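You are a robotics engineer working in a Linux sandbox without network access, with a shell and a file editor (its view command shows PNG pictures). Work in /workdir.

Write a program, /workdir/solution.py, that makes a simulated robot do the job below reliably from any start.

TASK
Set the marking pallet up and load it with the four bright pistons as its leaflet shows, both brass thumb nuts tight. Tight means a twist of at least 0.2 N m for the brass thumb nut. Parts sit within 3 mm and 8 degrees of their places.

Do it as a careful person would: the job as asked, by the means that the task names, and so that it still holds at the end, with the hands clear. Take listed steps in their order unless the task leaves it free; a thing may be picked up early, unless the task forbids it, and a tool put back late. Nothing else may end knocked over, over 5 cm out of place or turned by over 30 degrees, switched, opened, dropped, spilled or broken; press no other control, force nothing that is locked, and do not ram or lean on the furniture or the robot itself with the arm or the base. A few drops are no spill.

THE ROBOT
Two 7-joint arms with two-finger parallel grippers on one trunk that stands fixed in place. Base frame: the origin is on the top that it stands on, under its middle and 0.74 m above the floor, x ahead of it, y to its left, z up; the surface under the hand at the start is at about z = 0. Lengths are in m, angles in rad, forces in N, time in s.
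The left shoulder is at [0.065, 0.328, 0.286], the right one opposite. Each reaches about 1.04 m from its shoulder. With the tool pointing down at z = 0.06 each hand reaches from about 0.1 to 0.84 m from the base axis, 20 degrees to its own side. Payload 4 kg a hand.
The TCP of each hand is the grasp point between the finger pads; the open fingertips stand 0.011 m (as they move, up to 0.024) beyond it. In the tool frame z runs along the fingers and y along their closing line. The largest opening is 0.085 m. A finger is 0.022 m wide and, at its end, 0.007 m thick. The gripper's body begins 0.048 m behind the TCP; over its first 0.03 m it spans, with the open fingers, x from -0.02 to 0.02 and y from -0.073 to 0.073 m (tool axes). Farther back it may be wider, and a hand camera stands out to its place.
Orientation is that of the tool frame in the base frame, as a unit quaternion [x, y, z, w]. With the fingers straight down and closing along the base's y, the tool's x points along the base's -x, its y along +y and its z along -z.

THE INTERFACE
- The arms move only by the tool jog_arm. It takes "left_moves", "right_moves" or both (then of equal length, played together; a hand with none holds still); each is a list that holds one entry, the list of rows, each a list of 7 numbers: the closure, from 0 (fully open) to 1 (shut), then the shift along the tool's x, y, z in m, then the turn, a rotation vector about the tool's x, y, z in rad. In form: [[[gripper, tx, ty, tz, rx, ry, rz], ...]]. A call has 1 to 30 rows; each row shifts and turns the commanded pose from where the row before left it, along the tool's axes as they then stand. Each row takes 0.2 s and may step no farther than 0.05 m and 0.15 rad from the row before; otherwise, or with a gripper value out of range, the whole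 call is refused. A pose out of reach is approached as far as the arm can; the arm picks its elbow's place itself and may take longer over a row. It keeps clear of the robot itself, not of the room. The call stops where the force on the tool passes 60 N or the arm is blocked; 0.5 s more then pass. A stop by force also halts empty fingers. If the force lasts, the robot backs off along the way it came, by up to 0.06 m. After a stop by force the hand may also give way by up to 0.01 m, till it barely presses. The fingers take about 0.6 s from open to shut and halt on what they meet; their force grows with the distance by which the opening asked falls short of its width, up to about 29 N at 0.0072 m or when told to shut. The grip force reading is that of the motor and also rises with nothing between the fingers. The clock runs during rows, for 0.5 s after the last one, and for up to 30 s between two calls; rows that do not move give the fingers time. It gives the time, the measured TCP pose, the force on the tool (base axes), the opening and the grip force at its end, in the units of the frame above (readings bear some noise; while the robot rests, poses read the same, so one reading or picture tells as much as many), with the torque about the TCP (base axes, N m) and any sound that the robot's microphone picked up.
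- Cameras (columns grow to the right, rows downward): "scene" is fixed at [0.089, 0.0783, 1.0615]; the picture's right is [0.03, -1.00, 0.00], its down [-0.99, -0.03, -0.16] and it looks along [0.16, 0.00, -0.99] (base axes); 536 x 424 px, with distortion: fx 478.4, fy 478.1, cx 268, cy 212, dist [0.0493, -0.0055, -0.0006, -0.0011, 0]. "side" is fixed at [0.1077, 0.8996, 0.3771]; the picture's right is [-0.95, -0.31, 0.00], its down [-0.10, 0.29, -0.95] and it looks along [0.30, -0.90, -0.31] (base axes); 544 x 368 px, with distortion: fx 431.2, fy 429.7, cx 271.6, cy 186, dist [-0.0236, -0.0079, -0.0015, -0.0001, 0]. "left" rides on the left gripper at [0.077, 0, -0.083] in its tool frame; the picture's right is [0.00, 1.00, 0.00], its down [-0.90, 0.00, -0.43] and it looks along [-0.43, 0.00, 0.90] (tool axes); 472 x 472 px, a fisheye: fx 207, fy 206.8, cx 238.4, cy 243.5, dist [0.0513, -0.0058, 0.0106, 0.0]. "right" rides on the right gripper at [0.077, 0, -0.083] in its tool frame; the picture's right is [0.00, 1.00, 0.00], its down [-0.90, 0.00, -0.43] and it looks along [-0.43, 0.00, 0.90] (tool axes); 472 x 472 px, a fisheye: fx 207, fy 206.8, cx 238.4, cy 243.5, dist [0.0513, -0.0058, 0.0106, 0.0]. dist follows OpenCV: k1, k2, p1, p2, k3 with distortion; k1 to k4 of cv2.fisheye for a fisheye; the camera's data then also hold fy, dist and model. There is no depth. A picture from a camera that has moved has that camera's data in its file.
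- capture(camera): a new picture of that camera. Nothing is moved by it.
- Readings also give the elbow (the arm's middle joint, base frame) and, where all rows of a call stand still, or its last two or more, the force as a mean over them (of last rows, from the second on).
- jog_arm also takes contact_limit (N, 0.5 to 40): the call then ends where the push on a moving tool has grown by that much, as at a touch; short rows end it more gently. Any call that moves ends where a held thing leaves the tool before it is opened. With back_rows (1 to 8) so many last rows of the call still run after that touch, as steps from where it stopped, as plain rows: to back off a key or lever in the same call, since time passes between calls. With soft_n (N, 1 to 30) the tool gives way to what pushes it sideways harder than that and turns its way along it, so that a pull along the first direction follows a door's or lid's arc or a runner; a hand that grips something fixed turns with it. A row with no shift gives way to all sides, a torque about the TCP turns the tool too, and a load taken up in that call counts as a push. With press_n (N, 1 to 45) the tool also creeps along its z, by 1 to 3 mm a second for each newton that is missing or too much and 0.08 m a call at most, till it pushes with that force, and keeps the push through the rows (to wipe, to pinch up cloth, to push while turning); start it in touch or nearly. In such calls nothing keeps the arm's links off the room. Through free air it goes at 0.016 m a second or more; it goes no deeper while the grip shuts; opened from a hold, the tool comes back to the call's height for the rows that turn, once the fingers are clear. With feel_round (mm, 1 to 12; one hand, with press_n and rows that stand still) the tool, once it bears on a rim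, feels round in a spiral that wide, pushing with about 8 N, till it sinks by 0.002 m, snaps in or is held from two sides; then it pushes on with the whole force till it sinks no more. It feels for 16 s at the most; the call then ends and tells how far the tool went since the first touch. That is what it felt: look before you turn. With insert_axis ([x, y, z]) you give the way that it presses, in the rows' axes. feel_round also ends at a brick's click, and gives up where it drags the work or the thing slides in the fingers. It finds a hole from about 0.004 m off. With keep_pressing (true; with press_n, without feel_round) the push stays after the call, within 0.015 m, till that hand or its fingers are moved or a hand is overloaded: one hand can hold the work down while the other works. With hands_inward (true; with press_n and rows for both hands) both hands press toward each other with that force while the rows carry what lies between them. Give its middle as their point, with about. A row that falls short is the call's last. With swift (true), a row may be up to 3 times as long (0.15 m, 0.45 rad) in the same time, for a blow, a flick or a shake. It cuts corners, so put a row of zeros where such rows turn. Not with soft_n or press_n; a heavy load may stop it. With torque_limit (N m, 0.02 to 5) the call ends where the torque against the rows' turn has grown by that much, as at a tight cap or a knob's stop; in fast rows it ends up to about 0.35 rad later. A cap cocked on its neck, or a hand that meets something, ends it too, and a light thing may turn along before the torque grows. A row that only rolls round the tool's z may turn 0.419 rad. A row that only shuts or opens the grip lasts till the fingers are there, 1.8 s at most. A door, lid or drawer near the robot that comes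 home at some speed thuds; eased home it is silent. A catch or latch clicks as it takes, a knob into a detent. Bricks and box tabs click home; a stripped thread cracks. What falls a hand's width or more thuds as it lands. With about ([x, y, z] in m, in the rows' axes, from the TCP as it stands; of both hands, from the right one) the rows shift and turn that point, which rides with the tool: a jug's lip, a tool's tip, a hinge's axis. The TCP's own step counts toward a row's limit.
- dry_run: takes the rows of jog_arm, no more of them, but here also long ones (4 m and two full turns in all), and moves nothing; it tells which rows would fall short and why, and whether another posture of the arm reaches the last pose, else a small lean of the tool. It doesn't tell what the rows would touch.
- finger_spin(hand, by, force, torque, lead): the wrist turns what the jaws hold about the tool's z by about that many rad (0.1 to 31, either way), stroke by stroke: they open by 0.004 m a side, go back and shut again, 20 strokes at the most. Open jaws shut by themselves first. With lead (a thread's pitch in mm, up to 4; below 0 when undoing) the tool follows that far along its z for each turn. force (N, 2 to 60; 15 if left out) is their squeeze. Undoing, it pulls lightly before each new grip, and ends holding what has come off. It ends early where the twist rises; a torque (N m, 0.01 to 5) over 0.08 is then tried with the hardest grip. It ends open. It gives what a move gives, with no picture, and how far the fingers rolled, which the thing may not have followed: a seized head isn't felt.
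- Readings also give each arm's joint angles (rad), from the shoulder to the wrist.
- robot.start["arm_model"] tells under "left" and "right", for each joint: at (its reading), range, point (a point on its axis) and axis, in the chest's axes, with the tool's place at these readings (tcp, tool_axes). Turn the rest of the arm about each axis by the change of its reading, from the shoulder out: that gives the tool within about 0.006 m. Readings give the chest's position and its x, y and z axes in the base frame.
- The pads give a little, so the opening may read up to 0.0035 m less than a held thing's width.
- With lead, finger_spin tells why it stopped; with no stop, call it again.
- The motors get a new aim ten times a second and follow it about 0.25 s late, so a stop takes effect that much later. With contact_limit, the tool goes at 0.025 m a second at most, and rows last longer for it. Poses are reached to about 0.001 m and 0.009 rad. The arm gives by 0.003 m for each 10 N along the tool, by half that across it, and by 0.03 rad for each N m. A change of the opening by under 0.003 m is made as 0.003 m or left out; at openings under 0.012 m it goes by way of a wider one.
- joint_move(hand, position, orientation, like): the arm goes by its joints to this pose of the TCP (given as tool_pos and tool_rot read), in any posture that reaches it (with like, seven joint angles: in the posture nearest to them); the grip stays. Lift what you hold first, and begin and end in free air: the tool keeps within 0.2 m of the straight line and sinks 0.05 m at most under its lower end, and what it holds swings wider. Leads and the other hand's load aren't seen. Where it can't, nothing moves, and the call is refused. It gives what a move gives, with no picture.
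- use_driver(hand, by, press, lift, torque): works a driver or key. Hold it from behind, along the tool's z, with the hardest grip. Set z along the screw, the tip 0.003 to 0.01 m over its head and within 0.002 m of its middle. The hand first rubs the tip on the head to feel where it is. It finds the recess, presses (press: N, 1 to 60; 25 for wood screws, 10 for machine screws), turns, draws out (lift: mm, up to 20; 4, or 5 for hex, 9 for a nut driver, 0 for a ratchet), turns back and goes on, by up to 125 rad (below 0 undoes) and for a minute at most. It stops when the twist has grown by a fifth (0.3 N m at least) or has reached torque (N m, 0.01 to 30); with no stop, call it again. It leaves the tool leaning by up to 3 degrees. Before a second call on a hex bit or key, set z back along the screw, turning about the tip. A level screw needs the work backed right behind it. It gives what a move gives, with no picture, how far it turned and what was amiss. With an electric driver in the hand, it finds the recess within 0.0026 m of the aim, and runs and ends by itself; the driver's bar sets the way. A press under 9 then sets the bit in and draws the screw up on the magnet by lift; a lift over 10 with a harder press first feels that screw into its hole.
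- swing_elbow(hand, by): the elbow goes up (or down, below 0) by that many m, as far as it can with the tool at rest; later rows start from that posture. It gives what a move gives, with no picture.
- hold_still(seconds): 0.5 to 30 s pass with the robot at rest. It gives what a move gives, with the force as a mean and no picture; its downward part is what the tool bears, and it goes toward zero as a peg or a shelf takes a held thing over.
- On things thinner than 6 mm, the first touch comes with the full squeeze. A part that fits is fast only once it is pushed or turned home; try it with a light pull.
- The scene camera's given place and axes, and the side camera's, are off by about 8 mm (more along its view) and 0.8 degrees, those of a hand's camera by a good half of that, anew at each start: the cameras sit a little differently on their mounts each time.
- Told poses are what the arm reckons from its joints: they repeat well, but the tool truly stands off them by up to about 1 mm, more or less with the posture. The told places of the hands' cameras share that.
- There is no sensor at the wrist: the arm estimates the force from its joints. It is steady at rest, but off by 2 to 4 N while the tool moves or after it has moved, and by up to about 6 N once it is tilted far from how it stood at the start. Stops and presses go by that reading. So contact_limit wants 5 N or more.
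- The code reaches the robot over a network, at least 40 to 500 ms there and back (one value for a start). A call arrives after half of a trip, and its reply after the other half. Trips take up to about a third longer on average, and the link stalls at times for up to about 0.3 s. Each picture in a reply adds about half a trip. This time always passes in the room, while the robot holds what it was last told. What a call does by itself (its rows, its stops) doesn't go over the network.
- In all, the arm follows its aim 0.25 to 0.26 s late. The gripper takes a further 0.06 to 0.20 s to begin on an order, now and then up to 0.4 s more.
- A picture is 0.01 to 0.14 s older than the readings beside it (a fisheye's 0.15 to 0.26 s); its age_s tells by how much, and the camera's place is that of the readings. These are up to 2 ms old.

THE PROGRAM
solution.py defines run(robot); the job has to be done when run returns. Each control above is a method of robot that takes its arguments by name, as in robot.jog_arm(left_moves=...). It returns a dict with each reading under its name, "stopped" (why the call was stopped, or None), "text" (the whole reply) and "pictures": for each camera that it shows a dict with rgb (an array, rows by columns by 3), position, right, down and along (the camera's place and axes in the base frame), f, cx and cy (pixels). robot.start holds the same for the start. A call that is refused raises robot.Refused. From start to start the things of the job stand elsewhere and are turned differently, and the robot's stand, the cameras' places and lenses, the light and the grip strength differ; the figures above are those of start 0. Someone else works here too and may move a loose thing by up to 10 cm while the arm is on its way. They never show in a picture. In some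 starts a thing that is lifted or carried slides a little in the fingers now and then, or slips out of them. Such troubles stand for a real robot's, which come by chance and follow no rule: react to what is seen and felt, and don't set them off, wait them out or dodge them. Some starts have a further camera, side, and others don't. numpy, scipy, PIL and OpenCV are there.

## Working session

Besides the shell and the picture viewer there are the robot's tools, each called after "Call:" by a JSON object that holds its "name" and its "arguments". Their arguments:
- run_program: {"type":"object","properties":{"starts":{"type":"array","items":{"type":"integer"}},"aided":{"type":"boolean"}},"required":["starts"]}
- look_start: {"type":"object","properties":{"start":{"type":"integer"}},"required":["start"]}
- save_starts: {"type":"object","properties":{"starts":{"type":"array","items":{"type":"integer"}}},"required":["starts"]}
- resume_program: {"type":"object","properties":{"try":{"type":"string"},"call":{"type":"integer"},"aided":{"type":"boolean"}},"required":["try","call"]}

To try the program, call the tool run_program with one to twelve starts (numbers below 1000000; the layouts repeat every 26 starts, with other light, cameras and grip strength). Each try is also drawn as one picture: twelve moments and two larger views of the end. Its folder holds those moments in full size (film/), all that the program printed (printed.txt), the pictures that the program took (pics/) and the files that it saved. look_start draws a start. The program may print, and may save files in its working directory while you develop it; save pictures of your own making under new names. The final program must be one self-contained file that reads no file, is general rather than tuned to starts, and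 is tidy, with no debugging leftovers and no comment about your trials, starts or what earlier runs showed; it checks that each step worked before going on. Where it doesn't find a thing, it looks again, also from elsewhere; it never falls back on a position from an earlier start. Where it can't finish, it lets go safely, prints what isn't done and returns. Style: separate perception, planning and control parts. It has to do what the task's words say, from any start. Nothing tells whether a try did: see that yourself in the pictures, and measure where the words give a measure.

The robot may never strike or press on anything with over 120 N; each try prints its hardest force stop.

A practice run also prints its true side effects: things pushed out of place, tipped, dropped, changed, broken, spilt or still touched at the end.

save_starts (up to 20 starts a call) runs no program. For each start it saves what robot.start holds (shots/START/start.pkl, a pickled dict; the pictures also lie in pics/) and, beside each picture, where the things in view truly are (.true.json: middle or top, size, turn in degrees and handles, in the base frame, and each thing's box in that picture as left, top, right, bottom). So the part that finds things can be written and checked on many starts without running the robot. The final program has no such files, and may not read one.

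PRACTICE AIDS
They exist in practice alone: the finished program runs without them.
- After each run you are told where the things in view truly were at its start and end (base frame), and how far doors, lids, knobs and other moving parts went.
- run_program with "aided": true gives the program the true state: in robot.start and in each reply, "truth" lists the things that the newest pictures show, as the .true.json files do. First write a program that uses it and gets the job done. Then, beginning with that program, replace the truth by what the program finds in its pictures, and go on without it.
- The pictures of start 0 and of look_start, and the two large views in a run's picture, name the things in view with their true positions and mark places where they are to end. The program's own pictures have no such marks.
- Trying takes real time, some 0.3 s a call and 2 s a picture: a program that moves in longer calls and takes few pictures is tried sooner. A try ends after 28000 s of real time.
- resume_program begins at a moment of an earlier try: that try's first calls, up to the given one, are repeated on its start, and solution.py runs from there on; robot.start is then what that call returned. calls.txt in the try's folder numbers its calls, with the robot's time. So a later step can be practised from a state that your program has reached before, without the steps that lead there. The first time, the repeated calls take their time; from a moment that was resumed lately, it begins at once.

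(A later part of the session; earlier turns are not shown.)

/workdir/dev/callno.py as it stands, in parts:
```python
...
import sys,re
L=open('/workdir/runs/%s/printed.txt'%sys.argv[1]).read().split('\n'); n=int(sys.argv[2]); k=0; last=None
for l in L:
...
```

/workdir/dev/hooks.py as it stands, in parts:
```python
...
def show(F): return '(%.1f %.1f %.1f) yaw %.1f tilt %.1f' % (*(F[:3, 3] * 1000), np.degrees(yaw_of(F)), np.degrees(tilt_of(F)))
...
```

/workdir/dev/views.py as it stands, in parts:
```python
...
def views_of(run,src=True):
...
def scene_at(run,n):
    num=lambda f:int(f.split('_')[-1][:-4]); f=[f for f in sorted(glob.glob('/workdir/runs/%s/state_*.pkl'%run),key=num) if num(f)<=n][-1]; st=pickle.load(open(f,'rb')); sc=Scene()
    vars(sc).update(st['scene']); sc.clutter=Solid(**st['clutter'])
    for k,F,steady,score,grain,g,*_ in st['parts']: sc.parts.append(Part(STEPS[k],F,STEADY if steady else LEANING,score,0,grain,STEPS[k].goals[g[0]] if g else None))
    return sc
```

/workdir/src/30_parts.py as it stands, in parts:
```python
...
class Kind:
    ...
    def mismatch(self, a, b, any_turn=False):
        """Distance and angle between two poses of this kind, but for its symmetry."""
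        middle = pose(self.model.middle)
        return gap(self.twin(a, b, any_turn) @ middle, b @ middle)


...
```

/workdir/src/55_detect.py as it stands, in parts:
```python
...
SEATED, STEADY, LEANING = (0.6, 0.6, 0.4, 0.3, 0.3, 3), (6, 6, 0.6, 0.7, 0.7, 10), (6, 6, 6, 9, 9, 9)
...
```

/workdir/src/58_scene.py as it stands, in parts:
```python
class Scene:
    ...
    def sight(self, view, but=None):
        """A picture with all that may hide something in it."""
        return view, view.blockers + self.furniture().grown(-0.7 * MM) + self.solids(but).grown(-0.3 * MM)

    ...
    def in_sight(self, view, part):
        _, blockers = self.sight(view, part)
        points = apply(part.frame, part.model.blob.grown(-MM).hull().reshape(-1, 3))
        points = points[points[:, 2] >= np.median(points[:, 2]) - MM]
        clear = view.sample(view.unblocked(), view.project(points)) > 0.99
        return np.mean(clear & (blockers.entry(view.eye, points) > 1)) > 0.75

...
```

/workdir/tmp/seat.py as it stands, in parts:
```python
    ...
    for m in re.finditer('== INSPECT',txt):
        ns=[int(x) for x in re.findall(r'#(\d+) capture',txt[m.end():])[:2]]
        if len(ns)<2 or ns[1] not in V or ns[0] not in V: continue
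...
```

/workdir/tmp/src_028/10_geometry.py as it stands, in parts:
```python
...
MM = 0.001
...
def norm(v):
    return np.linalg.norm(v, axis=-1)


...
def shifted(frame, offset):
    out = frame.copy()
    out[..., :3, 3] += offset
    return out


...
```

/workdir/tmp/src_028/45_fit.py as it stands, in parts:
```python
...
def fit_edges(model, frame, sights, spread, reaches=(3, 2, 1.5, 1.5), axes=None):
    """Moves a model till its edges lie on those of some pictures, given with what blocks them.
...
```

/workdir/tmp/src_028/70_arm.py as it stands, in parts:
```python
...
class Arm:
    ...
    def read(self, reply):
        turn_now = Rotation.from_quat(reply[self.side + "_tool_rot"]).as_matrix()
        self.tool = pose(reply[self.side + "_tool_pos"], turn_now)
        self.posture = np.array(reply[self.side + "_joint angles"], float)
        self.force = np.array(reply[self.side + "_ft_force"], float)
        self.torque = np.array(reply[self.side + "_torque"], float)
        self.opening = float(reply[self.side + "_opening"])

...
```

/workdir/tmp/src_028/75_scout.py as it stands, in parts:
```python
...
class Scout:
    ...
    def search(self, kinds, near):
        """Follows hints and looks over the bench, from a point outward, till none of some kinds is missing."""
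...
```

View /workdir/tmp/p.png

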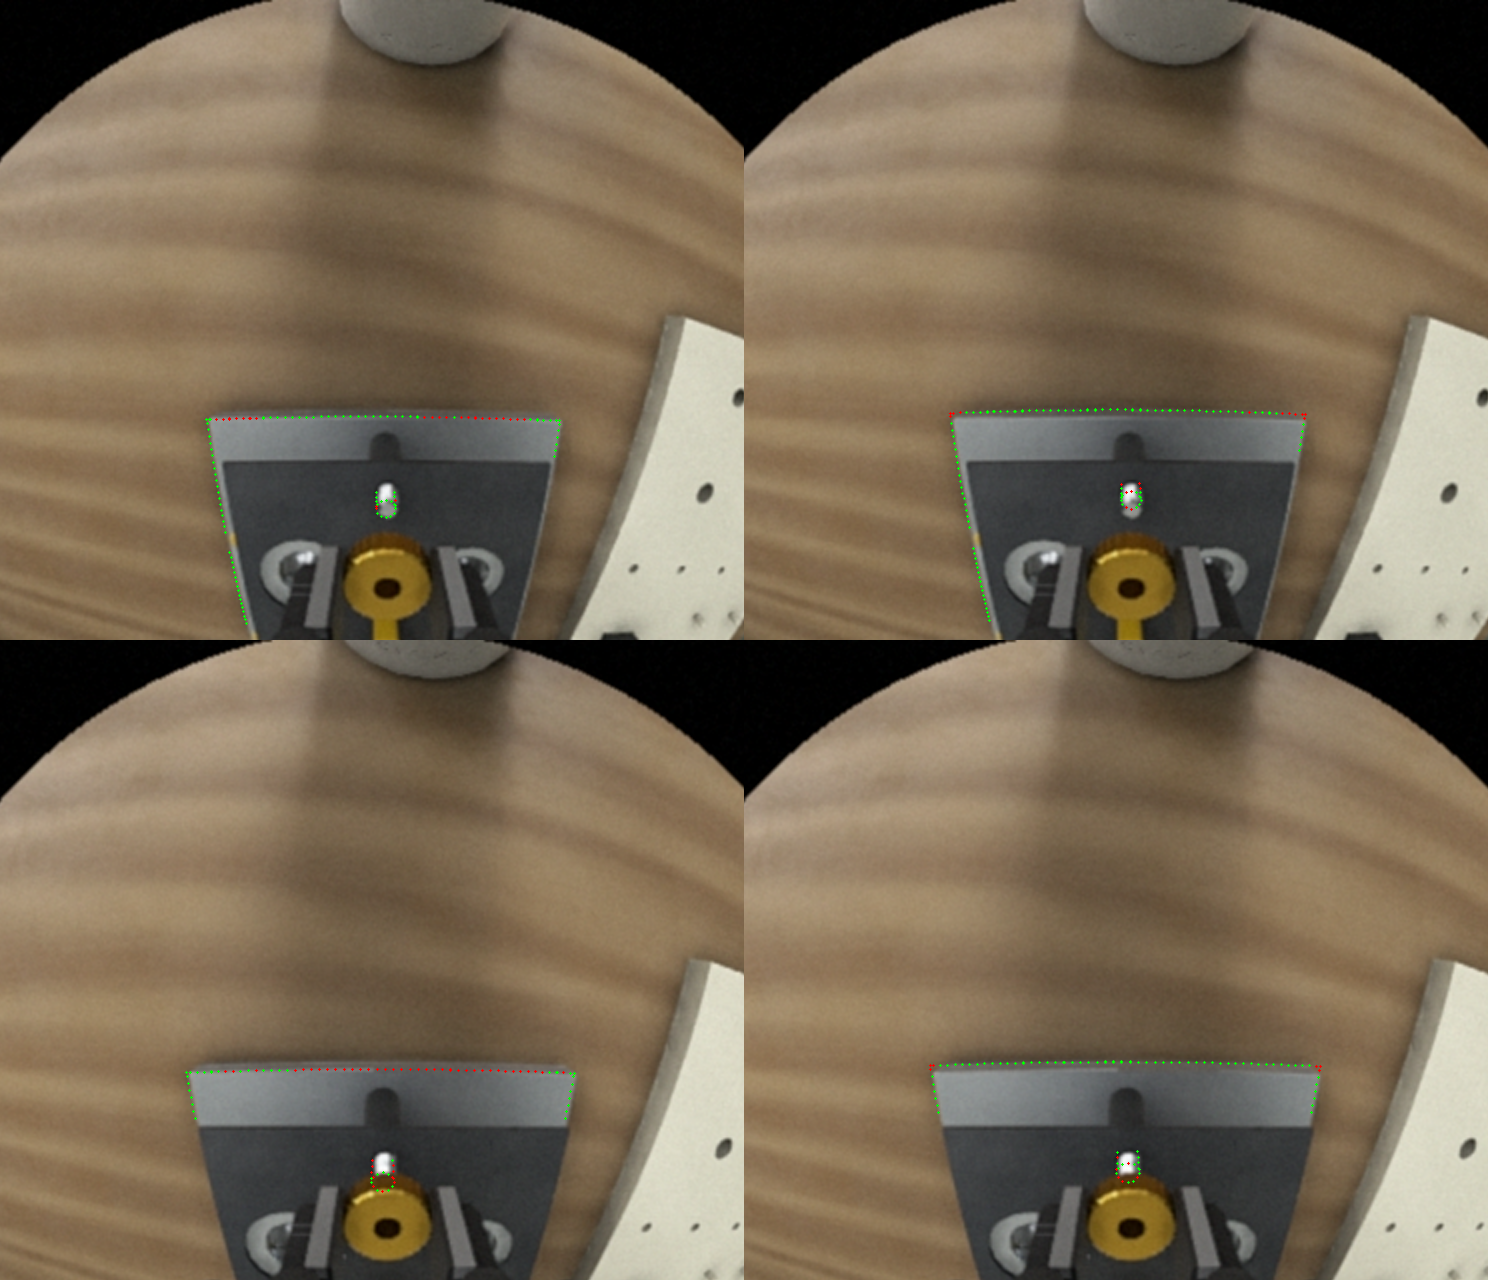

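```bash
cd /workdir && python3 - <<'E'
import re,glob,collections,numpy as np
S=collections.defaultdict(list); T=[]
for f in sorted(glob.glob('runs/0[23]*/printed.txt')):
    if int(f.split('/')[1][:3])<21: continue
    L=open(f).read().split('\n')
    for i,l in enumerate(L):
        m=re.match(r'\s+seated (.*?) \(.*? sc ([\d.]+).*vs goal d \[(.*?)\]',l)
        if m:
            d=np.linalg.norm([float(x) for x in m.group(3).split()])
            if d<9: S[m.group(1)].append((float(m.group(2)),round(d,1),f.split('/')[1]))
            if m.group(1)=='index pin' and 'tab hole' in L[i+1]:
                T.append((round(float(np.linalg.norm([float(x) for x in re.search(r'\[(.*)\]',L[i+1]).group(1).split()])),1),float(m.group(2)),f.split('/')[1]))
for k,v in S.items():
    v.sort(); print(k,len(v),'median',v[len(v)//2][0],[(a,float(b),c) for a,b,c in v[:6]])
print(sorted(T)[::-1][:10])
E
cat dev/hooks.py
```

```text
blue spigot 97 median 0.8 [(0.67, 1.1, '021_start25'), (0.67, 1.2, '021_start25'), (0.68, 0.5, '021_start5'), (0.69, 0.4, '021_start5'), (0.69, 0.4, '023_start5'), (0.7, 0.5, '021_start14')]
red spigot 99 median 0.8 [(0.54, 0.6, '021_start25'), (0.54, 0.8, '021_start25'), (0.55, 0.9, '021_start25'), (0.55, 0.9, '021_start25'), (0.56, 0.8, '021_start25'), (0.56, 0.9, '021_start25')]
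index pin 259 median 0.85 [(0.15, 1.7, '021_start25'), (0.22, 1.1, '021_start25'), (0.42, 2.0, '030_start64'), (0.6, 1.3, '022_start19'), (0.6, 1.9, '021_start25'), (0.61, 0.5, '021_start14')]
wide piston 115 median 0.68 [(0.37, 1.1, '023_start25'), (0.46, 0.9, '021_start9'), (0.46, 1.0, '023_start5'), (0.49, 0.2, '021_start25'), (0.5, 0.7, '021_start25'), (0.5, 0.7, '021_start25')]
narrow piston 102 median 0.73 [(0.37, 1.1, '021_start25'), (0.41, 0.9, '030_start63'), (0.42, 0.7, '021_start25'), (0.43, 0.6, '021_start25'), (0.43, 1.1, '021_start6'), (0.45, 0.9, '021_start25')]
key 39 median 0.82 [(0.7, 0.4, '021_start25'), (0.71, 0.9, '023_start25'), (0.72, 0.4, '021_start25'), (0.73, 0.5, '021_start25'), (0.73, 0.5, '022_start4'), (0.74, 0.4, '022_start6')]
spacer sleeve 77 median 0.9 [(0.76, 1.1, '021_start14'), (0.81, 0.7, '021_start25'), (0.82, 0.5, '022_start4'), (0.83, 0.8, '021_start25'), (0.84, 0.6, '030_start64'), (0.84, 0.7, '029_start53')]
mask plate 20 median 0.87 [(0.78, 2.4, '021_start25'), (0.79, 0.3, '021_start9'), (0.81, 0.7, '023_start25'), (0.85, 0.4, '030_start63'), (0.85, 1.2, '029_start53'), (0.86, 0.4, '023_start2')]
thumb nut 75 median 0.8 [(0.55, 2.4, '021_start9'), (0.65, 0.5, '023_start25'), (0.68, 8.9, '030_start67'), (0.71, 0.8, '022_start6'), (0.72, 0.8, '029_start52'), (0.72, 7.2, '022_start19')]
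[(7.7, 0.6, '022_start19'), (3.9, 0.42, '030_start64'), (1.7, 0.81, '029_start60'), (1.2, 0.85, '022_start6'), (1.2, 0.77, '029_start60'), (1.1, 0.75, '022_start6'), (1.0, 0.91, '023_start25'), (1.0, 0.9, '029_start53'), (1.0, 0.79, '025_start3'), (1.0, 0.75, '023_start5')]


# ---------------- dev hooks ----------------
import pickle, time, sys, os, traceback
np.set_printoptions(precision=3, suppress=True, linewidth=220)
def show(F): return '(%.1f %.1f %.1f) yaw %.1f tilt %.1f' % (*(F[:3, 3] * 1000), np.degrees(yaw_of(F)), np.degrees(tilt_of(F)))
def rel(A, B):
    D = inverse(A) @ B
    return 'd %s r %s' % ((D[:3, 3] * 1000).round(1), np.degrees(rotvec(D[:3, :3])).round(1))
DEV = dict(n=0, job=None)
class Recorder:
    def __init__(s, robot):
        s._r, s.Refused, s.start = robot, robot.Refused, robot.start
        s.f = type(robot).__name__ != 'Fake'
        s.dump('start', {}, robot.start)
    def dump(s, name, kw, r):
        if not s.f: return
        if isinstance(r, dict):
            r = dict(r); r['pictures'] = {c: {**p, 'rgb': int(np.asarray(p['rgb']).sum())} for c, p in r.get('pictures', {}).items()}
        with open('log_%02d.pkl' % (DEV['n'] // 150), 'ab') as f: pickle.dump((name, kw, r), f)
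    def __getattr__(s, name):
        def call(**kw):
            DEV['n'] += 1
            try: r = getattr(s._r, name)(**kw)
            except s.Refused as e:
                s.dump(name, kw, str(e)); print('  #%d REFUSED' % DEV['n'], name, e); raise
            s.dump(name, kw, r)
            if name == 'capture': print('  #%d capture' % DEV['n']); return r
            side = kw.get('hand') or ('left' if 'left_moves' in kw else 'right')
            extra = ' | '.join(l.replace('the force on the tool changed by as much as was asked; the commanded pose now lies on the row\'s line, as far along as the tool got', 'TOUCH').replace(' (left hand)', '').replace('the left tool went since the first touch', 'went') for l in r['text'].split('\n') if not l.startswith(('time', 'left_', 'right_', 'chest', 'right joints', 'left joints')))
            opts = {k: v for k, v in kw.items() if k not in ('hand', 'position', 'orientation', 'like', 'left_moves', 'right_moves', 'insert_axis')}
            p = np.array(r[side + '_tool_pos']) * 1000
            aim = [a for a in DEV['job'].scout.rig.arms if a.side == side][0].aim
            err = (p - aim[:3, 3] * 1000).round(1) if name == 'jog_arm' else ''
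            print('  #%d %s %s %s %s e%s F%s op %.1f t %.0f %s' % (DEV['n'], side[0], name[:5], opts or '', p.round(1), err, np.array(r[side + '_ft_force']), r[side + '_opening'] * 1000, r['time'], extra))
            return r
        return call
def trace(cls, name, after=None, before=None):
    f = getattr(cls, name)
    def g(*a, **k):
        if before: before(*a, **k)
        t = time.process_time(); r = f(*a, **k)
        if after: after(r, time.process_time() - t, *a, **k)
        return r
    setattr(cls, name, g)
def ptxt(p): return '%s %s sc %.2f gr %.2f %s' % (p.kind.name, show(p.frame), p.score, p.grain * 1000, 'S' if p.spread is STEADY else 'L') + (' bore %.1f' % p.bore if p.kind in PISTONS else '')
def before_update(sc, view, focus=None, enough=0): DEV['parts'] = list(sc.parts); DEV['old'] = None if focus is None else focus.frame
def after_update(r, t, sc, view, focus=None, enough=0):
    for p in sc.parts:
        if p not in DEV['parts']: print('     + ' + ptxt(p))
    for p in DEV['parts']:
        if p not in sc.parts: print('     - ' + ptxt(p))
    if focus is not None: print('     focus', ptxt(focus), rel(DEV['old'], focus.frame))
    if t > 3: print('     update %.1f s' % t)
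trace(Scene, 'update', after_update, before_update)
_held = Scene.find_held
Scene.find_held = lambda sc, *a: _held(*a)
trace(Scene, 'find_held', lambda r, t, sc, v, k, grip, tool, hold: print('     held sup %.2f n %d' % (r.support, r.counts[0]), 'shift', ((apply(r.frame, k.model.middle) - apply(hold, k.model.middle)) * 1000).round(1), 'rot', np.degrees(rotvec(r.frame[:3, :3] @ hold[:3, :3].T)).round(1)))
trace(Scene, 'fit_loaded_pallet', lambda r, t, sc, v, F, reaches: reaches and print('     pallet sup %.2f n %d' % (r.support, r.counts[0]), rel(sc.pallet, r.frame)))
trace(Handler, 'felt_twist', lambda r, t, *a: print('== TWIST %.3f' % r))
trace(Scout, 'inspect', None, lambda s: print('== INSPECT'))
trace(Scene, 'find_seated', lambda r, t, sc, v, k, F, *a: print('     seated', ptxt(r), 'vs release', rel(F, r.frame), 'vs goal', min((rel(sc.pallet @ g, k.twin(r.frame, sc.pallet @ g)) for g in k.goals if norm((sc.pallet @ g - r.frame)[:2, 3]) < .02), default='')))
trace(Scene, 'follow_tab', lambda r, t, sc, v, g: print('     tab hole off by', (sc.tab_offset(g) * 1000).round(1)))
trace(Planner, 'spinning', lambda r, t, *a: print('== SPIN', None if r is None else 'lean %.0f cost %.1f' % (180 - np.degrees(tilt_of(r.tool)), r.cost)))
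trace(Handler, 'choose', lambda r, t, j, p: print('== PICK', ptxt(p), r[0].side, 'cost %.1f pitch %.0f grip %d' % (r[1].cost, 180 - np.degrees(tilt_of(r[1].hold)), p.kind.grips.index(r[1].grip)), 'goal' if r[1].target.goal is not None else 'STAGE%.0f' % np.degrees(tilt_of(r[1].target.frames[0])), '%.1fs' % t))
trace(Planner, 'placing', lambda r, t, *a: print('== PUT', None if r is None else '%s cost %.1f' % (show(r.tool @ r.hold), r.cost)))
trace(Scout, 'calibrate', lambda r, t, j, a: print('== mount', show(a.mount), 'pallet', show(j.scene.pallet)))
trace(Scout, 'survey', lambda r, t, j: print('== SURVEY\n' + '\n'.join('     ' + ptxt(p) for p in sorted(j.scene.parts, key=lambda p: p.kind.name))))
def save_state(j, kind):
    j = j.scout
    if not j.rig.robot.f: return
    sc = j.scene
    st = dict(n=DEV['n'], start={k: v for k, v in DEV['start'].items() if k != 'pictures'}, arm=j.arm.side, ground={k: getattr(sc.ground, k).astype(bool) for k in ('bare', 'filled', 'searched', 'vacant')}, clutter=vars(sc.clutter),
              scene={k: getattr(sc, k) for k in ('pallet', 'kit', 'leaflets', 'bench_end', 'changed')},
              arms={a.side: dict(mount=a.mount, rest=a.rest, closure=a.closure, aim=a.aim) for a in j.rig.arms},
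              parts=[(STEPS.index(p.kind), p.frame, p.spread is STEADY, p.score, p.grain, [i for i, g in enumerate(p.kind.goals) if g is p.goal], p.bore) for p in sc.parts], upset=[STEPS.index(k) for k in sc.upset])
    pickle.dump(st, open('state_%03d.pkl' % DEV['n'], 'wb')); print('== STATE', DEV['n'], kind.name)
trace(Job, 'advance', None, save_state)
_run, _init = run, Job.__init__
def init(j, robot):
    _init(j, robot); DEV['job'] = j
Job.__init__ = init
def load_state(j):
    st, sc = DEV['state'], j.scene
    vars(sc).update(st['scene']); vars(sc.ground).update(st['ground']); sc.ground.filled = sc.ground.filled.astype(int); sc.clutter = Solid(**st['clutter'])
    for a in j.rig.arms:
        vars(a).update(st['arms'][a.side])
        if a.side == st['arm']: j.arm = a
    sc.upset |= {STEPS[k] for k in st.get('upset', [])}
    for k, F, steady, score, grain, g, *bore in st['parts']:
        sc.parts.append(Part(STEPS[k], F, STEADY if steady else LEANING, score, 0, grain, STEPS[k].goals[g[0]] if g else None, 0, 0))
def run(robot):
    DEV['start'] = robot.start
    if RESUME:
        sts = [pickle.load(open(f if f[0] == '/' else '/workdir/runs/%s/state_%03d.pkl' % (f.split(':')[0], int(f.split(':')[1])), 'rb')) for f in RESUME.split(',')]
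        st = DEV['state'] = min(sts, key=lambda st: sum(norm(a['aim'][:3, 3] - robot.start[s + '_tool_pos']) for s, a in st['arms'].items())); DEV['n'] = st['n']
        robot.start.setdefault('arm_model', st['start']['arm_model']); robot.start.setdefault('pictures', {})
        Scout.survey = load_state
    t = time.time()
    try: _run(Recorder(robot))
    except Exception: print('CRASH'); traceback.print_exc(file=sys.stdout)
    print('real %.0f s cpu %.0f s calls %d' % (time.time() - t, time.process_time(), DEV['n']))
```

```bash
cd /workdir && cat dev/sub.py; cat > tmp/b.py <<'E'
exec(open('/workdir/dev/views.py').read())
run_='030_start64'
with contextlib.redirect_stdout(io.StringIO()): V=views_of(run_)
sc=scene_at(run_,220)
for part in [p for p in sc.parts if p.goal is not None]:
    views=[V[217],V[220]]
    ins=[sc.in_sight(v,part) for v in views]
    sights=[sc.sight(v,part) for v in views]
    fits = [fit_edges(part.kind.model, shifted(part.frame, lift * MM * Z), sights, SEATED, (4, 3, 2, 1.5)) for lift in (0, 5, 10)]
    print(part.kind.name,show(part.frame),ins,[(np.round(f.supports,2),np.round(f.counts),round(1000*part.kind.mismatch(f.frame, sc.pallet @ part.goal)[0],1)) for f in fits])
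E
python3 tmp/b.py; cat src/15_solid.py
```

```text
def sub(f,a,b):
    f='/workdir/'+f; s=open(f).read(); assert s.count(a)==1,(f,a,s.count(a)); open(f,'w').write(s.replace(a,b))
def cut(f,a,b,new):
    f='/workdir/'+f; s=open(f).read(); assert s.count(a)==1,(f,a,s.count(a)); i=s.index(a); j=s.index(b,i+1) if b else len(s); open(f,'w').write(s[:i]+new+s[j:])
blue spigot (343.9 262.4 18.1) yaw 87.4 tilt 0.0 [np.True_, np.True_] [(array([0.82, 0.8 ]), array([233., 212.]), np.float64(0.6)), (array([0.8 , 0.82]), array([294., 239.]), np.float64(1.4)), (array([0.77, 0.81]), array([296., 279.]), np.float64(2.3))]
blue spigot (267.1 346.1 18.3) yaw -87.6 tilt 0.0 [np.True_, np.True_] [(array([0.79, 0.81]), array([206., 244.]), np.float64(0.8)), (array([0.81, 0.82]), array([253., 285.]), np.float64(1.6)), (array([0.79, 0.8 ]), array([276., 287.]), np.float64(2.4))]
red spigot (348.1 342.2 17.7) yaw 87.3 tilt 0.0 [np.True_, np.True_] [(array([0.82, 0.78]), array([207., 263.]), np.float64(1.2)), (array([0.85, 0.78]), array([249., 262.]), np.float64(1.8)), (array([0.82, 0.76]), array([250., 263.]), np.float64(2.5))]
red spigot (263.6 265.9 18.3) yaw -92.7 tilt 0.0 [np.True_, np.True_] [(array([0.86, 0.87]), array([202., 188.]), np.float64(0.7)), (array([0.86, 0.86]), array([236., 197.]), np.float64(1.1)), (array([0.75, 0.43]), array([259., 248.]), np.float64(5.5))]
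index pin (390.0 340.3 23.9) yaw 101.1 tilt 0.1 [np.True_, np.True_] [(array([0.9, 0.9]), array([87., 86.]), np.float64(0.9)), (array([0.92, 0.84]), array([87., 86.]), np.float64(2.2)), (array([0.44, 0.55]), array([89., 86.]), np.float64(9.6))]
index pin (386.0 260.7 23.6) yaw -2.3 tilt 0.1 [np.True_, np.True_] [(array([0.91, 0.8 ]), array([87., 81.]), np.float64(0.7)), (array([0.92, 0.67]), array([87., 87.]), np.float64(2.3)), (array([0.56, 0.33]), array([87., 87.]), np.float64(8.6))]
index pin (221.7 267.2 23.9) yaw 10.3 tilt 0.1 [np.True_, np.True_] [(array([0.85, 0.82]), array([68., 70.]), np.float64(0.5)), (array([0.82, 0.75]), array([86., 87.]), np.float64(1.7)), (array([0.73, 0.25]), array([86., 87.]), np.float64(10.0))]
index pin (223.8 347.9 24.7) yaw 86.9 tilt 0.1 [np.True_, np.True_] [(array([0.35, 0.4 ]), array([87., 87.]), np.float64(4.7)), (array([0.39, 0.37]), array([87., 87.]), np.float64(6.4)), (array([0.22, 0.4 ]), array([88., 87.]), np.float64(10.6))]
@dataclass
class Solid:
    """A body made of blocks and rods, each with its own axes; a rod lies along its own z."""

    centre: np.ndarray = field(default_factory=lambda: np.zeros((0, 3)))
    axes: np.ndarray = field(default_factory=lambda: np.zeros((0, 3, 3)))
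    half: np.ndarray = field(default_factory=lambda: np.zeros((0, 3)))
    round: np.ndarray = field(default_factory=lambda: np.zeros(0, bool))

    def __len__(self):
        return len(self.half)

    def __add__(self, other):
        return Solid(*(np.concatenate(p) for p in zip(vars(self).values(), vars(other).values())))

    def __getitem__(self, which):
        return Solid(*(values[which] for values in vars(self).values()))

    def moved(self, frame):
        return Solid(apply(frame, self.centre), frame[:3, :3] @ self.axes, self.half, self.round)

    def grown(self, margin):
        return Solid(self.centre, self.axes, self.half + margin, self.round)

    def around(self, points, margin):
        """The pieces that may come within a margin of any of the points."""
        points = points.reshape(-1, 3)
        extent = np.einsum("nij,nj->ni", np.abs(self.axes), self.half) + margin
        return self[((self.centre + extent > points.min(axis=0))
                     & (self.centre - extent < points.max(axis=0))).all(axis=1)]

    def _local(self, points):
        """The three coordinates of the points in each piece's own axes."""
        return [points @ self.axes[:, :, i].T - np.sum(self.centre * self.axes[:, :, i], axis=1)
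                for i in range(3)]

    def distances(self, points):
        """Signed distance of each point from each piece."""
        x, y, z = (np.abs(c) for c in self._local(points))
        x = np.where(self.round, np.sqrt(x * x + y * y), x) - self.half[:, 0]
        y = np.where(self.round, -1.0, y - self.half[:, 1])
        z = z - self.half[:, 2]
        outside = np.sqrt(np.maximum(x, 0) ** 2 + np.maximum(y, 0) ** 2 + np.maximum(z, 0) ** 2)
        return outside + np.minimum(np.maximum(np.maximum(x, y), z), 0)

    def distance(self, points):
        return in_batches(lambda some: self.distances(some).min(axis=-1, initial=1.0), points, len(self))

    def entry(self, eye, points):
        """Where the ray from the eye through each point first enters: 1 is at the point."""
        return in_batches(lambda some: self._entry(eye, some), points, len(self))

    def _entry(self, eye, points):
        start = self._local(np.asarray(eye, float))
        way = [np.where(np.abs(c - s) < 1e-12, 1e-12, c - s)
               for c, s in zip(self._local(points), start)]
        first, last = 0.0, np.inf
        for s, w, half in zip(start, way, self.half.T):
            a, b = (-half - s) / w, (half - s) / w
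            first, last = np.maximum(first, np.minimum(a, b)), np.minimum(last, np.maximum(a, b))
        square = way[0] ** 2 + way[1] ** 2
        middle = -(start[0] * way[0] + start[1] * way[1]) / square
        spread = middle ** 2 - (start[0] ** 2 + start[1] ** 2 - self.half[:, 0] ** 2) / square
        root = np.where(self.round, np.where(spread < 0, -1, np.sqrt(np.abs(spread))), np.inf)
        first, last = np.maximum(first, middle - root), np.minimum(last, middle + root)
        return np.where(first < last, first, np.inf).min(axis=-1, initial=np.inf)

    def hull(self):
        """Points round both ends of each piece."""
        angle = np.arange(16) * np.pi / 8
        ring = np.stack([np.cos(angle), np.sin(angle)], axis=-1)
        ring = np.where(self.round[:, None, None], ring, ring / np.abs(ring).max(axis=1)[:, None])
        ends = [np.concatenate([ring, np.full((len(self), 16, 1), end)], axis=-1) for end in (-1, 1)]
        local = np.concatenate(ends, axis=1) * self.half[:, None]
        return local @ np.swapaxes(self.axes, 1, 2) + self.centre[:, None]

    def balls(self, grain):
        """Balls (x, y, z, radius) that fill the pieces; none is smaller than the grain."""
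        out = [np.zeros((0, 4))]
        for centre, axes, half, is_round in zip(*vars(self).values()):
            radius = max(half.min(), grain)
            reach = np.maximum(half - np.minimum(radius, np.maximum(half.min(), 0.6 * grain)), 0)
            steps = [np.linspace(-r, r, 1 + math.ceil(1.4 * r / radius)) for r in reach]
            points = np.stack(np.meshgrid(*steps), axis=-1).reshape(-1, 3)
            if is_round:
                points[:, :2] *= np.minimum(1, reach[0] / (norm(points[:, :2]) + 1e-9))[:, None]
            out.append(np.column_stack([points @ axes.T + centre, np.full(len(points), radius)]))
        return np.concatenate(out)

    def creases(self, spacing):
        """Points along all sharp edges, and the edges' directions there."""
        points, tangents = [np.zeros((0, 3))], [np.zeros((0, 3))]
        for centre, axes, half, is_round in zip(*vars(self).values()):
            if is_round:
                edges = [circle(half[0], end * half[2] * Z, Z, spacing) for end in (-1, 1)]
            else:
                edges = [line(np.roll([-1, a, b], i) * half, np.roll([1, a, b], i) * half, spacing)
                         for i in range(3) for a in (-1, 1) for b in (-1, 1)]
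            points += [p @ axes.T + centre for p, _ in edges]
            tangents += [t @ axes.T for _, t in edges]
        return np.concatenate(points), np.concatenate(tangents)

    def flanks(self, eye, spacing):
        """Points and directions along the lines where the eye's rays graze the rods."""
        edges = [(np.zeros((0, 3)), np.zeros((0, 3)))]
        for centre, axes, half, _ in zip(*vars(self[self.round]).values()):
            x, y, _ = (eye - centre) @ axes
            if math.hypot(x, y) > 1.05 * half[0]:
                for side in (-1, 1):
                    angle = math.atan2(y, x) + side * math.acos(half[0] / math.hypot(x, y))
                    foot = centre + half[0] * axes @ [math.cos(angle), math.sin(angle), 0]
                    edges.append(line(foot - half[2] * axes[:, 2], foot + half[2] * axes[:, 2], spacing))
        return tuple(np.concatenate(values) for values in zip(*edges))


def in_batches(function, points, pieces):
    """One value for each point, worked out for so many at a time that little memory is needed."""
    points = np.asarray(points, float)
    flat = points.reshape(-1, 3)
    batches = np.array_split(flat, 1 + len(flat) * pieces // 20000)
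    return np.concatenate([function(batch) for batch in batches]).reshape(points.shape[:-1])[()]


def circle(radius, centre, normal, spacing):
    angle = np.linspace(0, 2 * np.pi, max(12, int(2 * np.pi * radius / spacing)), endpoint=False)
    outward = turn(Z, angle)[:, :, 0] @ swing(Z, normal).T
    return centre + radius * outward, np.cross(normal, outward)


def line(a, b, spacing):
    count = max(1, int(norm(b - a) / spacing))
    share = (np.arange(count)[:, None] + 0.5) / count
    return a + share * (b - a), np.tile(unit(b - a), (count, 1))


def piece(centre, half, is_round=False, axes=None):
    axes = np.eye(3) if axes is None else axes
    return Solid(np.array([centre], float), axes[None], np.array([half], float), np.array([is_round]))


def block(x, y, z):
    """A block from its extents along the three axes, in mm."""
    low, high = np.array([x, y, z], float).T * MM
    return piece((low + high) / 2, (high - low) / 2)


def rod(diameter, z, x=0.0, y=0.0):
    """An upright rod from its diameter and its extent in height, in mm."""
    return piece(np.array([x, y, sum(z) / 2]) * MM,
                 np.array([diameter, diameter, z[1] - z[0]]) * MM / 2, True)


def bar(a, b, radius):
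    """A rod from one point to another, in m."""
    a, b = np.asarray(a, float), np.asarray(b, float)
    return piece((a + b) / 2, (radius, radius, norm(b - a) / 2), True, swing(Z, unit(b - a)))


def joined(solids):
    return sum(solids, Solid())
```

```bash
cd /workdir && export OMP_NUM_THREADS=1 OPENBLAS_NUM_THREADS=1 && cat > dev/insp.py <<'E'
"""supports of the seated parts in the inspections of some runs"""
import sys; exec(open('/workdir/dev/views.py').read())
for run_ in sys.argv[1:]:
    with contextlib.redirect_stdout(io.StringIO()): V=views_of(run_)
    txt=open('runs/%s/printed.txt'%run_).read()
    for m in re.finditer(r'== INSPECT\n(.*?)== STATE (\d+)',txt,re.S):
        caps=[int(n) for n in re.findall(r'#(\d+) capture',m.group(1))][:2]
        if not all(n in V for n in caps): continue
        sc=scene_at(run_,int(m.group(2))); views=[V[n] for n in caps]
        for part in [p for p in sc.parts if p.goal is not None]:
            sights=[sc.sight(v,part) for v in views if sc.in_sight(v,part)]
            if not sights: continue
            fits = [fit_edges(part.kind.model, shifted(part.frame, lift * MM * Z), sights, SEATED, (4, 3, 2, 1.5)) for lift in (0, 5, 10)]
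            best = max(fits, key=lambda fit: fit.support + 0.08 * (fit is fits[0]))
            print(part.kind.name.replace(' ','_'),'%.2f %.2f %.1f'%(max(best.supports),best.support,1000*part.kind.mismatch(best.frame, sc.pallet @ part.goal)[0]),run_,caps[0],flush=True)
E
(python3 dev/insp.py 030_start62 030_start63 030_start66 029_start52 029_start53 022_start4 023_start2 > tmp/r1 2>&1 & python3 dev/insp.py 029_start55 029_start59 029_start60 022_start6 022_start19 023_start9 023_start25 023_start5 > tmp/r2 2>&1; wait); for k in blue_spigot red_spigot index_pin wide_piston narrow_piston key spacer_sleeve mask_plate thumb_nut; do echo "$k: n=$(cat tmp/r1 tmp/r2 | grep -c ^$k) low: $(cat tmp/r1 tmp/r2 | grep ^$k | sort -k2,2n | head -5 | cut -d' ' -f2 | tr '\n' ' ') far: $(cat tmp/r1 tmp/r2 | grep ^$k | sort -k4,4nr | head -4 | cut -d' ' -f4 | tr '\n' ' ')"; done; grep -v "^[a-z_]* [0-9]" tmp/r1 tmp/r2 | head
```

```text
blue_spigot: n=85 low: 0.14 0.14 0.71 0.71 0.72  far: 3.0 2.7 1.2 1.2 
red_spigot: n=89 low: 0.73 0.74 0.75 0.75 0.76  far: 1.4 1.4 1.3 1.3 
index_pin: n=279 low: 0.35 0.62 0.66 0.67 0.68  far: 3.8 2.7 1.7 1.6 
wide_piston: n=109 low: 0.21 0.57 0.63 0.63 0.63  far: 1.7 1.7 1.6 1.5 
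narrow_piston: n=77 low: 0.65 0.65 0.66 0.66 0.68  far: 1.6 1.3 1.3 1.3 
key: n=35 low: 0.72 0.73 0.73 0.74 0.74  far: 1.2 1.0 1.0 1.0 
spacer_sleeve: n=27 low: 0.88 0.88 0.88 0.91 0.93  far: 1.2 1.2 1.0 0.9 
mask_plate: n=10 low: 0.80 0.84 0.84 0.84 0.85  far: 1.3 0.7 0.7 0.7 
thumb_nut: n=0 low:  far: 
```

```bash
cd /workdir && cat tmp/r1 tmp/r2 | awk '$2<0.6 || $4>2'; cat src/47_calibrate.py; grep -n "follow_pallet\|set_pallet\|fit_loaded" src/*
```

```text
wide_piston 0.57 0.56 0.9 030_start62 268
blue_spigot 0.14 0.14 3.0 022_start4 97
index_pin 0.35 0.34 2.7 022_start4 280
blue_spigot 0.14 0.13 2.7 023_start2 54
wide_piston 0.21 0.16 0.5 029_start59 320
index_pin 0.62 0.60 3.8 022_start19 187
def calibrate(sights, pallet):
    """Finds how a hand's camera truly sits on its mount, and the pallet's pose with it."""
    spread = np.array([0.03, 0.03, 0.02 * MM, 0.001, 0.001, 0.1] + [0.005] * 3 + [0.015] * 3)
    mount, total = np.eye(4), np.zeros(12)
    for reach in (14, 10, 7, 4, 3, 2, 1.5, 1.5):
        edges = [find_edges(view, PALLET, pallet, blockers, reach) for view, blockers in sights]
        rows = [np.hstack([e.jacobian(pallet), -e.jacobian(view.frame)])
                for e, (view, _) in zip(edges, sights)]
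        step = robust_step(np.vstack(rows), np.concatenate([e.offsets for e in edges]),
                           np.concatenate([e.found * e.weights for e in edges]), spread, total, reach / 2)
        pallet, mount, total = pallet @ twist(step[:6]), mount @ twist(step[6:]), total + step
        for view, _ in sights:
            view.frame = view.told @ mount
    return mount, Fit(pallet, [e.support() for e in edges], [e.weights.sum() for e in edges])
src/58_scene.py:327:    def fit_loaded_pallet(self, view, frame, reaches):
src/58_scene.py:333:    def follow_pallet(self, view):
src/58_scene.py:338:        fit = self.fit_loaded_pallet(view, self.pallet, (3, 2, 1.5, 1.5))
src/58_scene.py:344:            fits = [self.fit_loaded_pallet(view, frame, (6, 4, 3, 2, 1.5)) for frame in (self.pallet, anew)]
src/58_scene.py:349:        moved = distance > MM and fit.support > max(0.75, self.fit_loaded_pallet(view, self.pallet, ()).support + 0.15)
src/58_scene.py:350:        self.set_pallet(between(self.pallet, fit.frame, 1.0 if moved else 0.4 * min(1, MM / distance)))
src/58_scene.py:353:    def set_pallet(self, frame):
src/75_scout.py:107:        scene.set_pallet(fit.frame)
src/75_scout.py:160:            self.scene.follow_pallet(view)
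src/80_handler.py:140:        self.scene.follow_pallet(view)
src/80_handler.py:238:            scene.follow_pallet(view)
```

```bash
cd /workdir && grep -n -A22 "#94 \|#95 " runs/022_start4/printed.txt | head -40 | cut -c1-170; echo ....; grep -B22 -A12 "#54 capture" runs/023_start2/printed.txt | cut -c1-170
```

```text
165:  #94 l jog_a  [326.2 463.3 136.9] e[ 0.  -0.1  0. ] F[ 0.8  2.2 -1.8] op 41.2 t 282 
166-the blue spigot is not where it was seen
167-== STATE 94 blue spigot
168-== INSPECT
169:  #95 l joint  [380.7 194.  174.7] e F[-0.7  3.3 -0.7] op 41.2 t 291 
170-  #96 l jog_a  [380.7 194.2 174.6] e[-0.  -0.2 -0.4] F[-0.7  3.3 -0.7] op 85.3 t 292 
171-  #97 capture
172-  #98 l joint  [360.9 346.4 175. ] e F[ 0.9 -0.1 -1.3] op 85.3 t 305 
173-  #99 l jog_a  [360.9 346.3 174.9] e[ 0.1  0.6 -0.1] F[ 0.8 -0.2 -1.3] op 85.3 t 306 
174-  #100 capture
175-     pallet sup 0.96 n 533 d [ 0.1 -0.2 -0.2] r [0.1 0.  0. ]
176-     pallet sup 0.96 n 533 d [-0.3  0.3  0.1] r [ 0.1  0.1 -0. ]
177-     seated blue spigot (399.0 227.3 18.0) yaw 88.0 tilt 0.4 sc 0.86 gr 1.20 S vs release d [-0.1  0.5  0. ] r [-0.4  0.   0.5] vs goal d [-0.1  0.3  0. ] r [-0.3  0.
178-     seated blue spigot (399.4 227.7 18.2) yaw 87.8 tilt 0.6 sc 0.83 gr 1.22 S vs release d [0.3 0.  0.2] r [-0.6  0.1  0.2] vs goal d [ 0.3 -0.1  0.2] r [-0.5  0.2 -
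179-== PICK blue spigot (326.2 463.3 20.0) yaw 0.1 tilt 0.0 sc 0.98 gr 0.73 S left cost 3.1 pitch 30 goal 1.3s
180-  #101 l joint  [369.7 463.3 119.6] e F[ 0.6  1.3 -2.6] op 85.3 t 314 
181-  #102 l jog_a  [369.7 463.2 119.7] e[ 0.3 -0.1 -0. ] F[ 0.6  1.3 -2.6] op 40.9 t 316 
182-  #103 capture
183-     focus blue spigot (326.1 463.1 20.0) yaw 0.1 tilt 0.0 sc 0.99 gr 0.99 S d [-0.1 -0.1  0. ] r [-0. -0.  0.]
184-  #104 l jog_a  [369.7 463.2 119.7] e[ 0.4 -0.  -0. ] F[ 0.6  1.3 -2.6] op 40.9 t 320 
185-  #105 l jog_a {'contact_limit': 9} [334.  463.5  58.8] e[-0.3  0.3 -0.3] F[ 1.   1.4 -3.7] op 40.9 t 324 
186-  #106 capture
187-     focus blue spigot (326.1 463.0 20.0) yaw 0.1 tilt 0.0 sc 0.88 gr 0.67 S d [ 0.  -0.1  0. ] r [-0.  -0.  -0.1]
188-  #107 l jog_a  [334.1 463.3  58.7] e[-0.2  0.1 -0.4] F[ 0.8  1.2 -3.6] op 14.8 t 326 
189-  #108 l jog_a  [333.7 463.2 168.5] e[-0.6  0.  -0.6] F[-0.1  2.1 -5.5] op 14.8 t 329 
190-== PUT (322.3 310.3 18.0) yaw -92.1 tilt 0.0 cost 1.1
191-  #109 l joint  [322.3 302.  168.4] e F[-0.3  0.1 -3.2] op 14.8 t 332 
....
     wide piston (33.7 439.4 -0.0) yaw -82.0 tilt 0.0 sc 1.03 gr 1.27 S bore 2.2
     wide piston (254.9 203.5 -0.0) yaw 57.9 tilt 0.0 sc 0.88 gr 1.43 S bore 0.2
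== STATE 41 blue spigot
== PICK blue spigot (275.4 712.7 20.0) yaw 0.0 tilt 0.0 sc 0.94 gr 1.23 S left cost 0.6 pitch 0 goal 0.7s
  #42 l joint  [358.6 345.6 200.1] e F[-0.1 -3.4 -1.3] op 85.1 t 177 
  #43 l joint  [275.5 713.2 126.2] e F[-0.3 -0.6 -0.7] op 85.1 t 180 
  #44 l jog_a  [275.2 712.9 126.9] e[-0.2  0.2  0. ] F[-0.3 -0.2 -1.2] op 40.9 t 181 
  #45 capture
     focus blue spigot (275.4 712.6 20.0) yaw 0.1 tilt 0.0 sc 1.03 gr 0.94 S d [ 0.  -0.1  0. ] r [-0.  0.  0.]
  #46 l jog_a  [275.2 712.9 126.9] e[-0.2  0.3  0. ] F[-0.2 -0.1 -1.2] op 40.9 t 183 
  #47 l jog_a {'contact_limit': 9} [275.5 713.1  56.9] e[0.1 0.5 0. ] F[0.  0.1 0.7] op 40.9 t 187 
  #48 capture
     focus blue spigot (275.3 712.7 20.0) yaw 0.1 tilt 0.0 sc 0.99 gr 0.64 S d [-0.1  0.   0. ] r [-0.  0.  0.]
  #49 l jog_a  [275.5 713.   56.7] e[ 0.1  0.4 -0.2] F[0.2 0.7 0.2] op 14.8 t 188 
  #50 l jog_a  [275.2 712.2 166.4] e[-0.2 -0.4 -0.5] F[-0.9 -0.7 -1.1] op 14.8 t 191 
== PUT (333.5 548.1 18.0) yaw -179.4 tilt 0.0 cost 0.2
  #51 l joint  [289.3 690.8 168. ] e F[ 0.   0.3 -0.9] op 0.0 t 194 heard: thud | stopped: the held thing left the tool; the commanded pose is now the measured one
the blue spigot slipped out of the fingers
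== STATE 51 blue spigot
== INSPECT
  #52 l joint  [391.3 584.1 154.5] e F[-0.5  1.  -0.3] op 0.0 t 200 
  #53 l jog_a  [391.4 584.6 154.6] e[-0.1 -0.1  0.3] F[-1.2  0.6 -1.3] op 84.8 t 201 
  #54 capture
  #55 l joint  [195.7 584.5 154.3] e F[ 0.2 -1.3 -0.4] op 84.8 t 204 
  #56 l jog_a  [196.3 584.6 154.5] e[ 0.  -0.1  0.2] F[ 0.3 -1.2 -0.4] op 84.8 t 204 
  #57 capture
     pallet sup 0.96 n 675 d [ 0.2 -0.5 -0.2] r [-0.  -0.1  0. ]
     pallet sup 0.96 n 676 d [-0.2 -0.   0. ] r [-0.1  0.1  0. ]
     + blue spigot (285.6 682.8 33.5) yaw -8.1 tilt 23.4 sc 0.83 gr 1.43 L
== PICK blue spigot (205.7 809.5 20.3) yaw 0.2 tilt 0.9 sc 0.93 gr 1.22 L left cost 0.4 pitch 0 goal 0.0s
  #58 l joint  [204.1 810.3 127. ] e F[ 0.  -0.1 -0.3] op 84.8 t 210 
  #59 l jog_a  [204.2 810.3 127.1] e[-0.2 -0.4 -0. ] F[-0.1 -0.2 -0.4] op 40.3 t 212 
  #60 capture
     focus blue spigot (205.5 809.8 20.0) yaw -0.5 tilt 0.0 sc 0.97 gr 0.94 S d [-0.2  0.3 -0.3] r [ 0.6  0.7 -0.8]
     update 3.9 s
```

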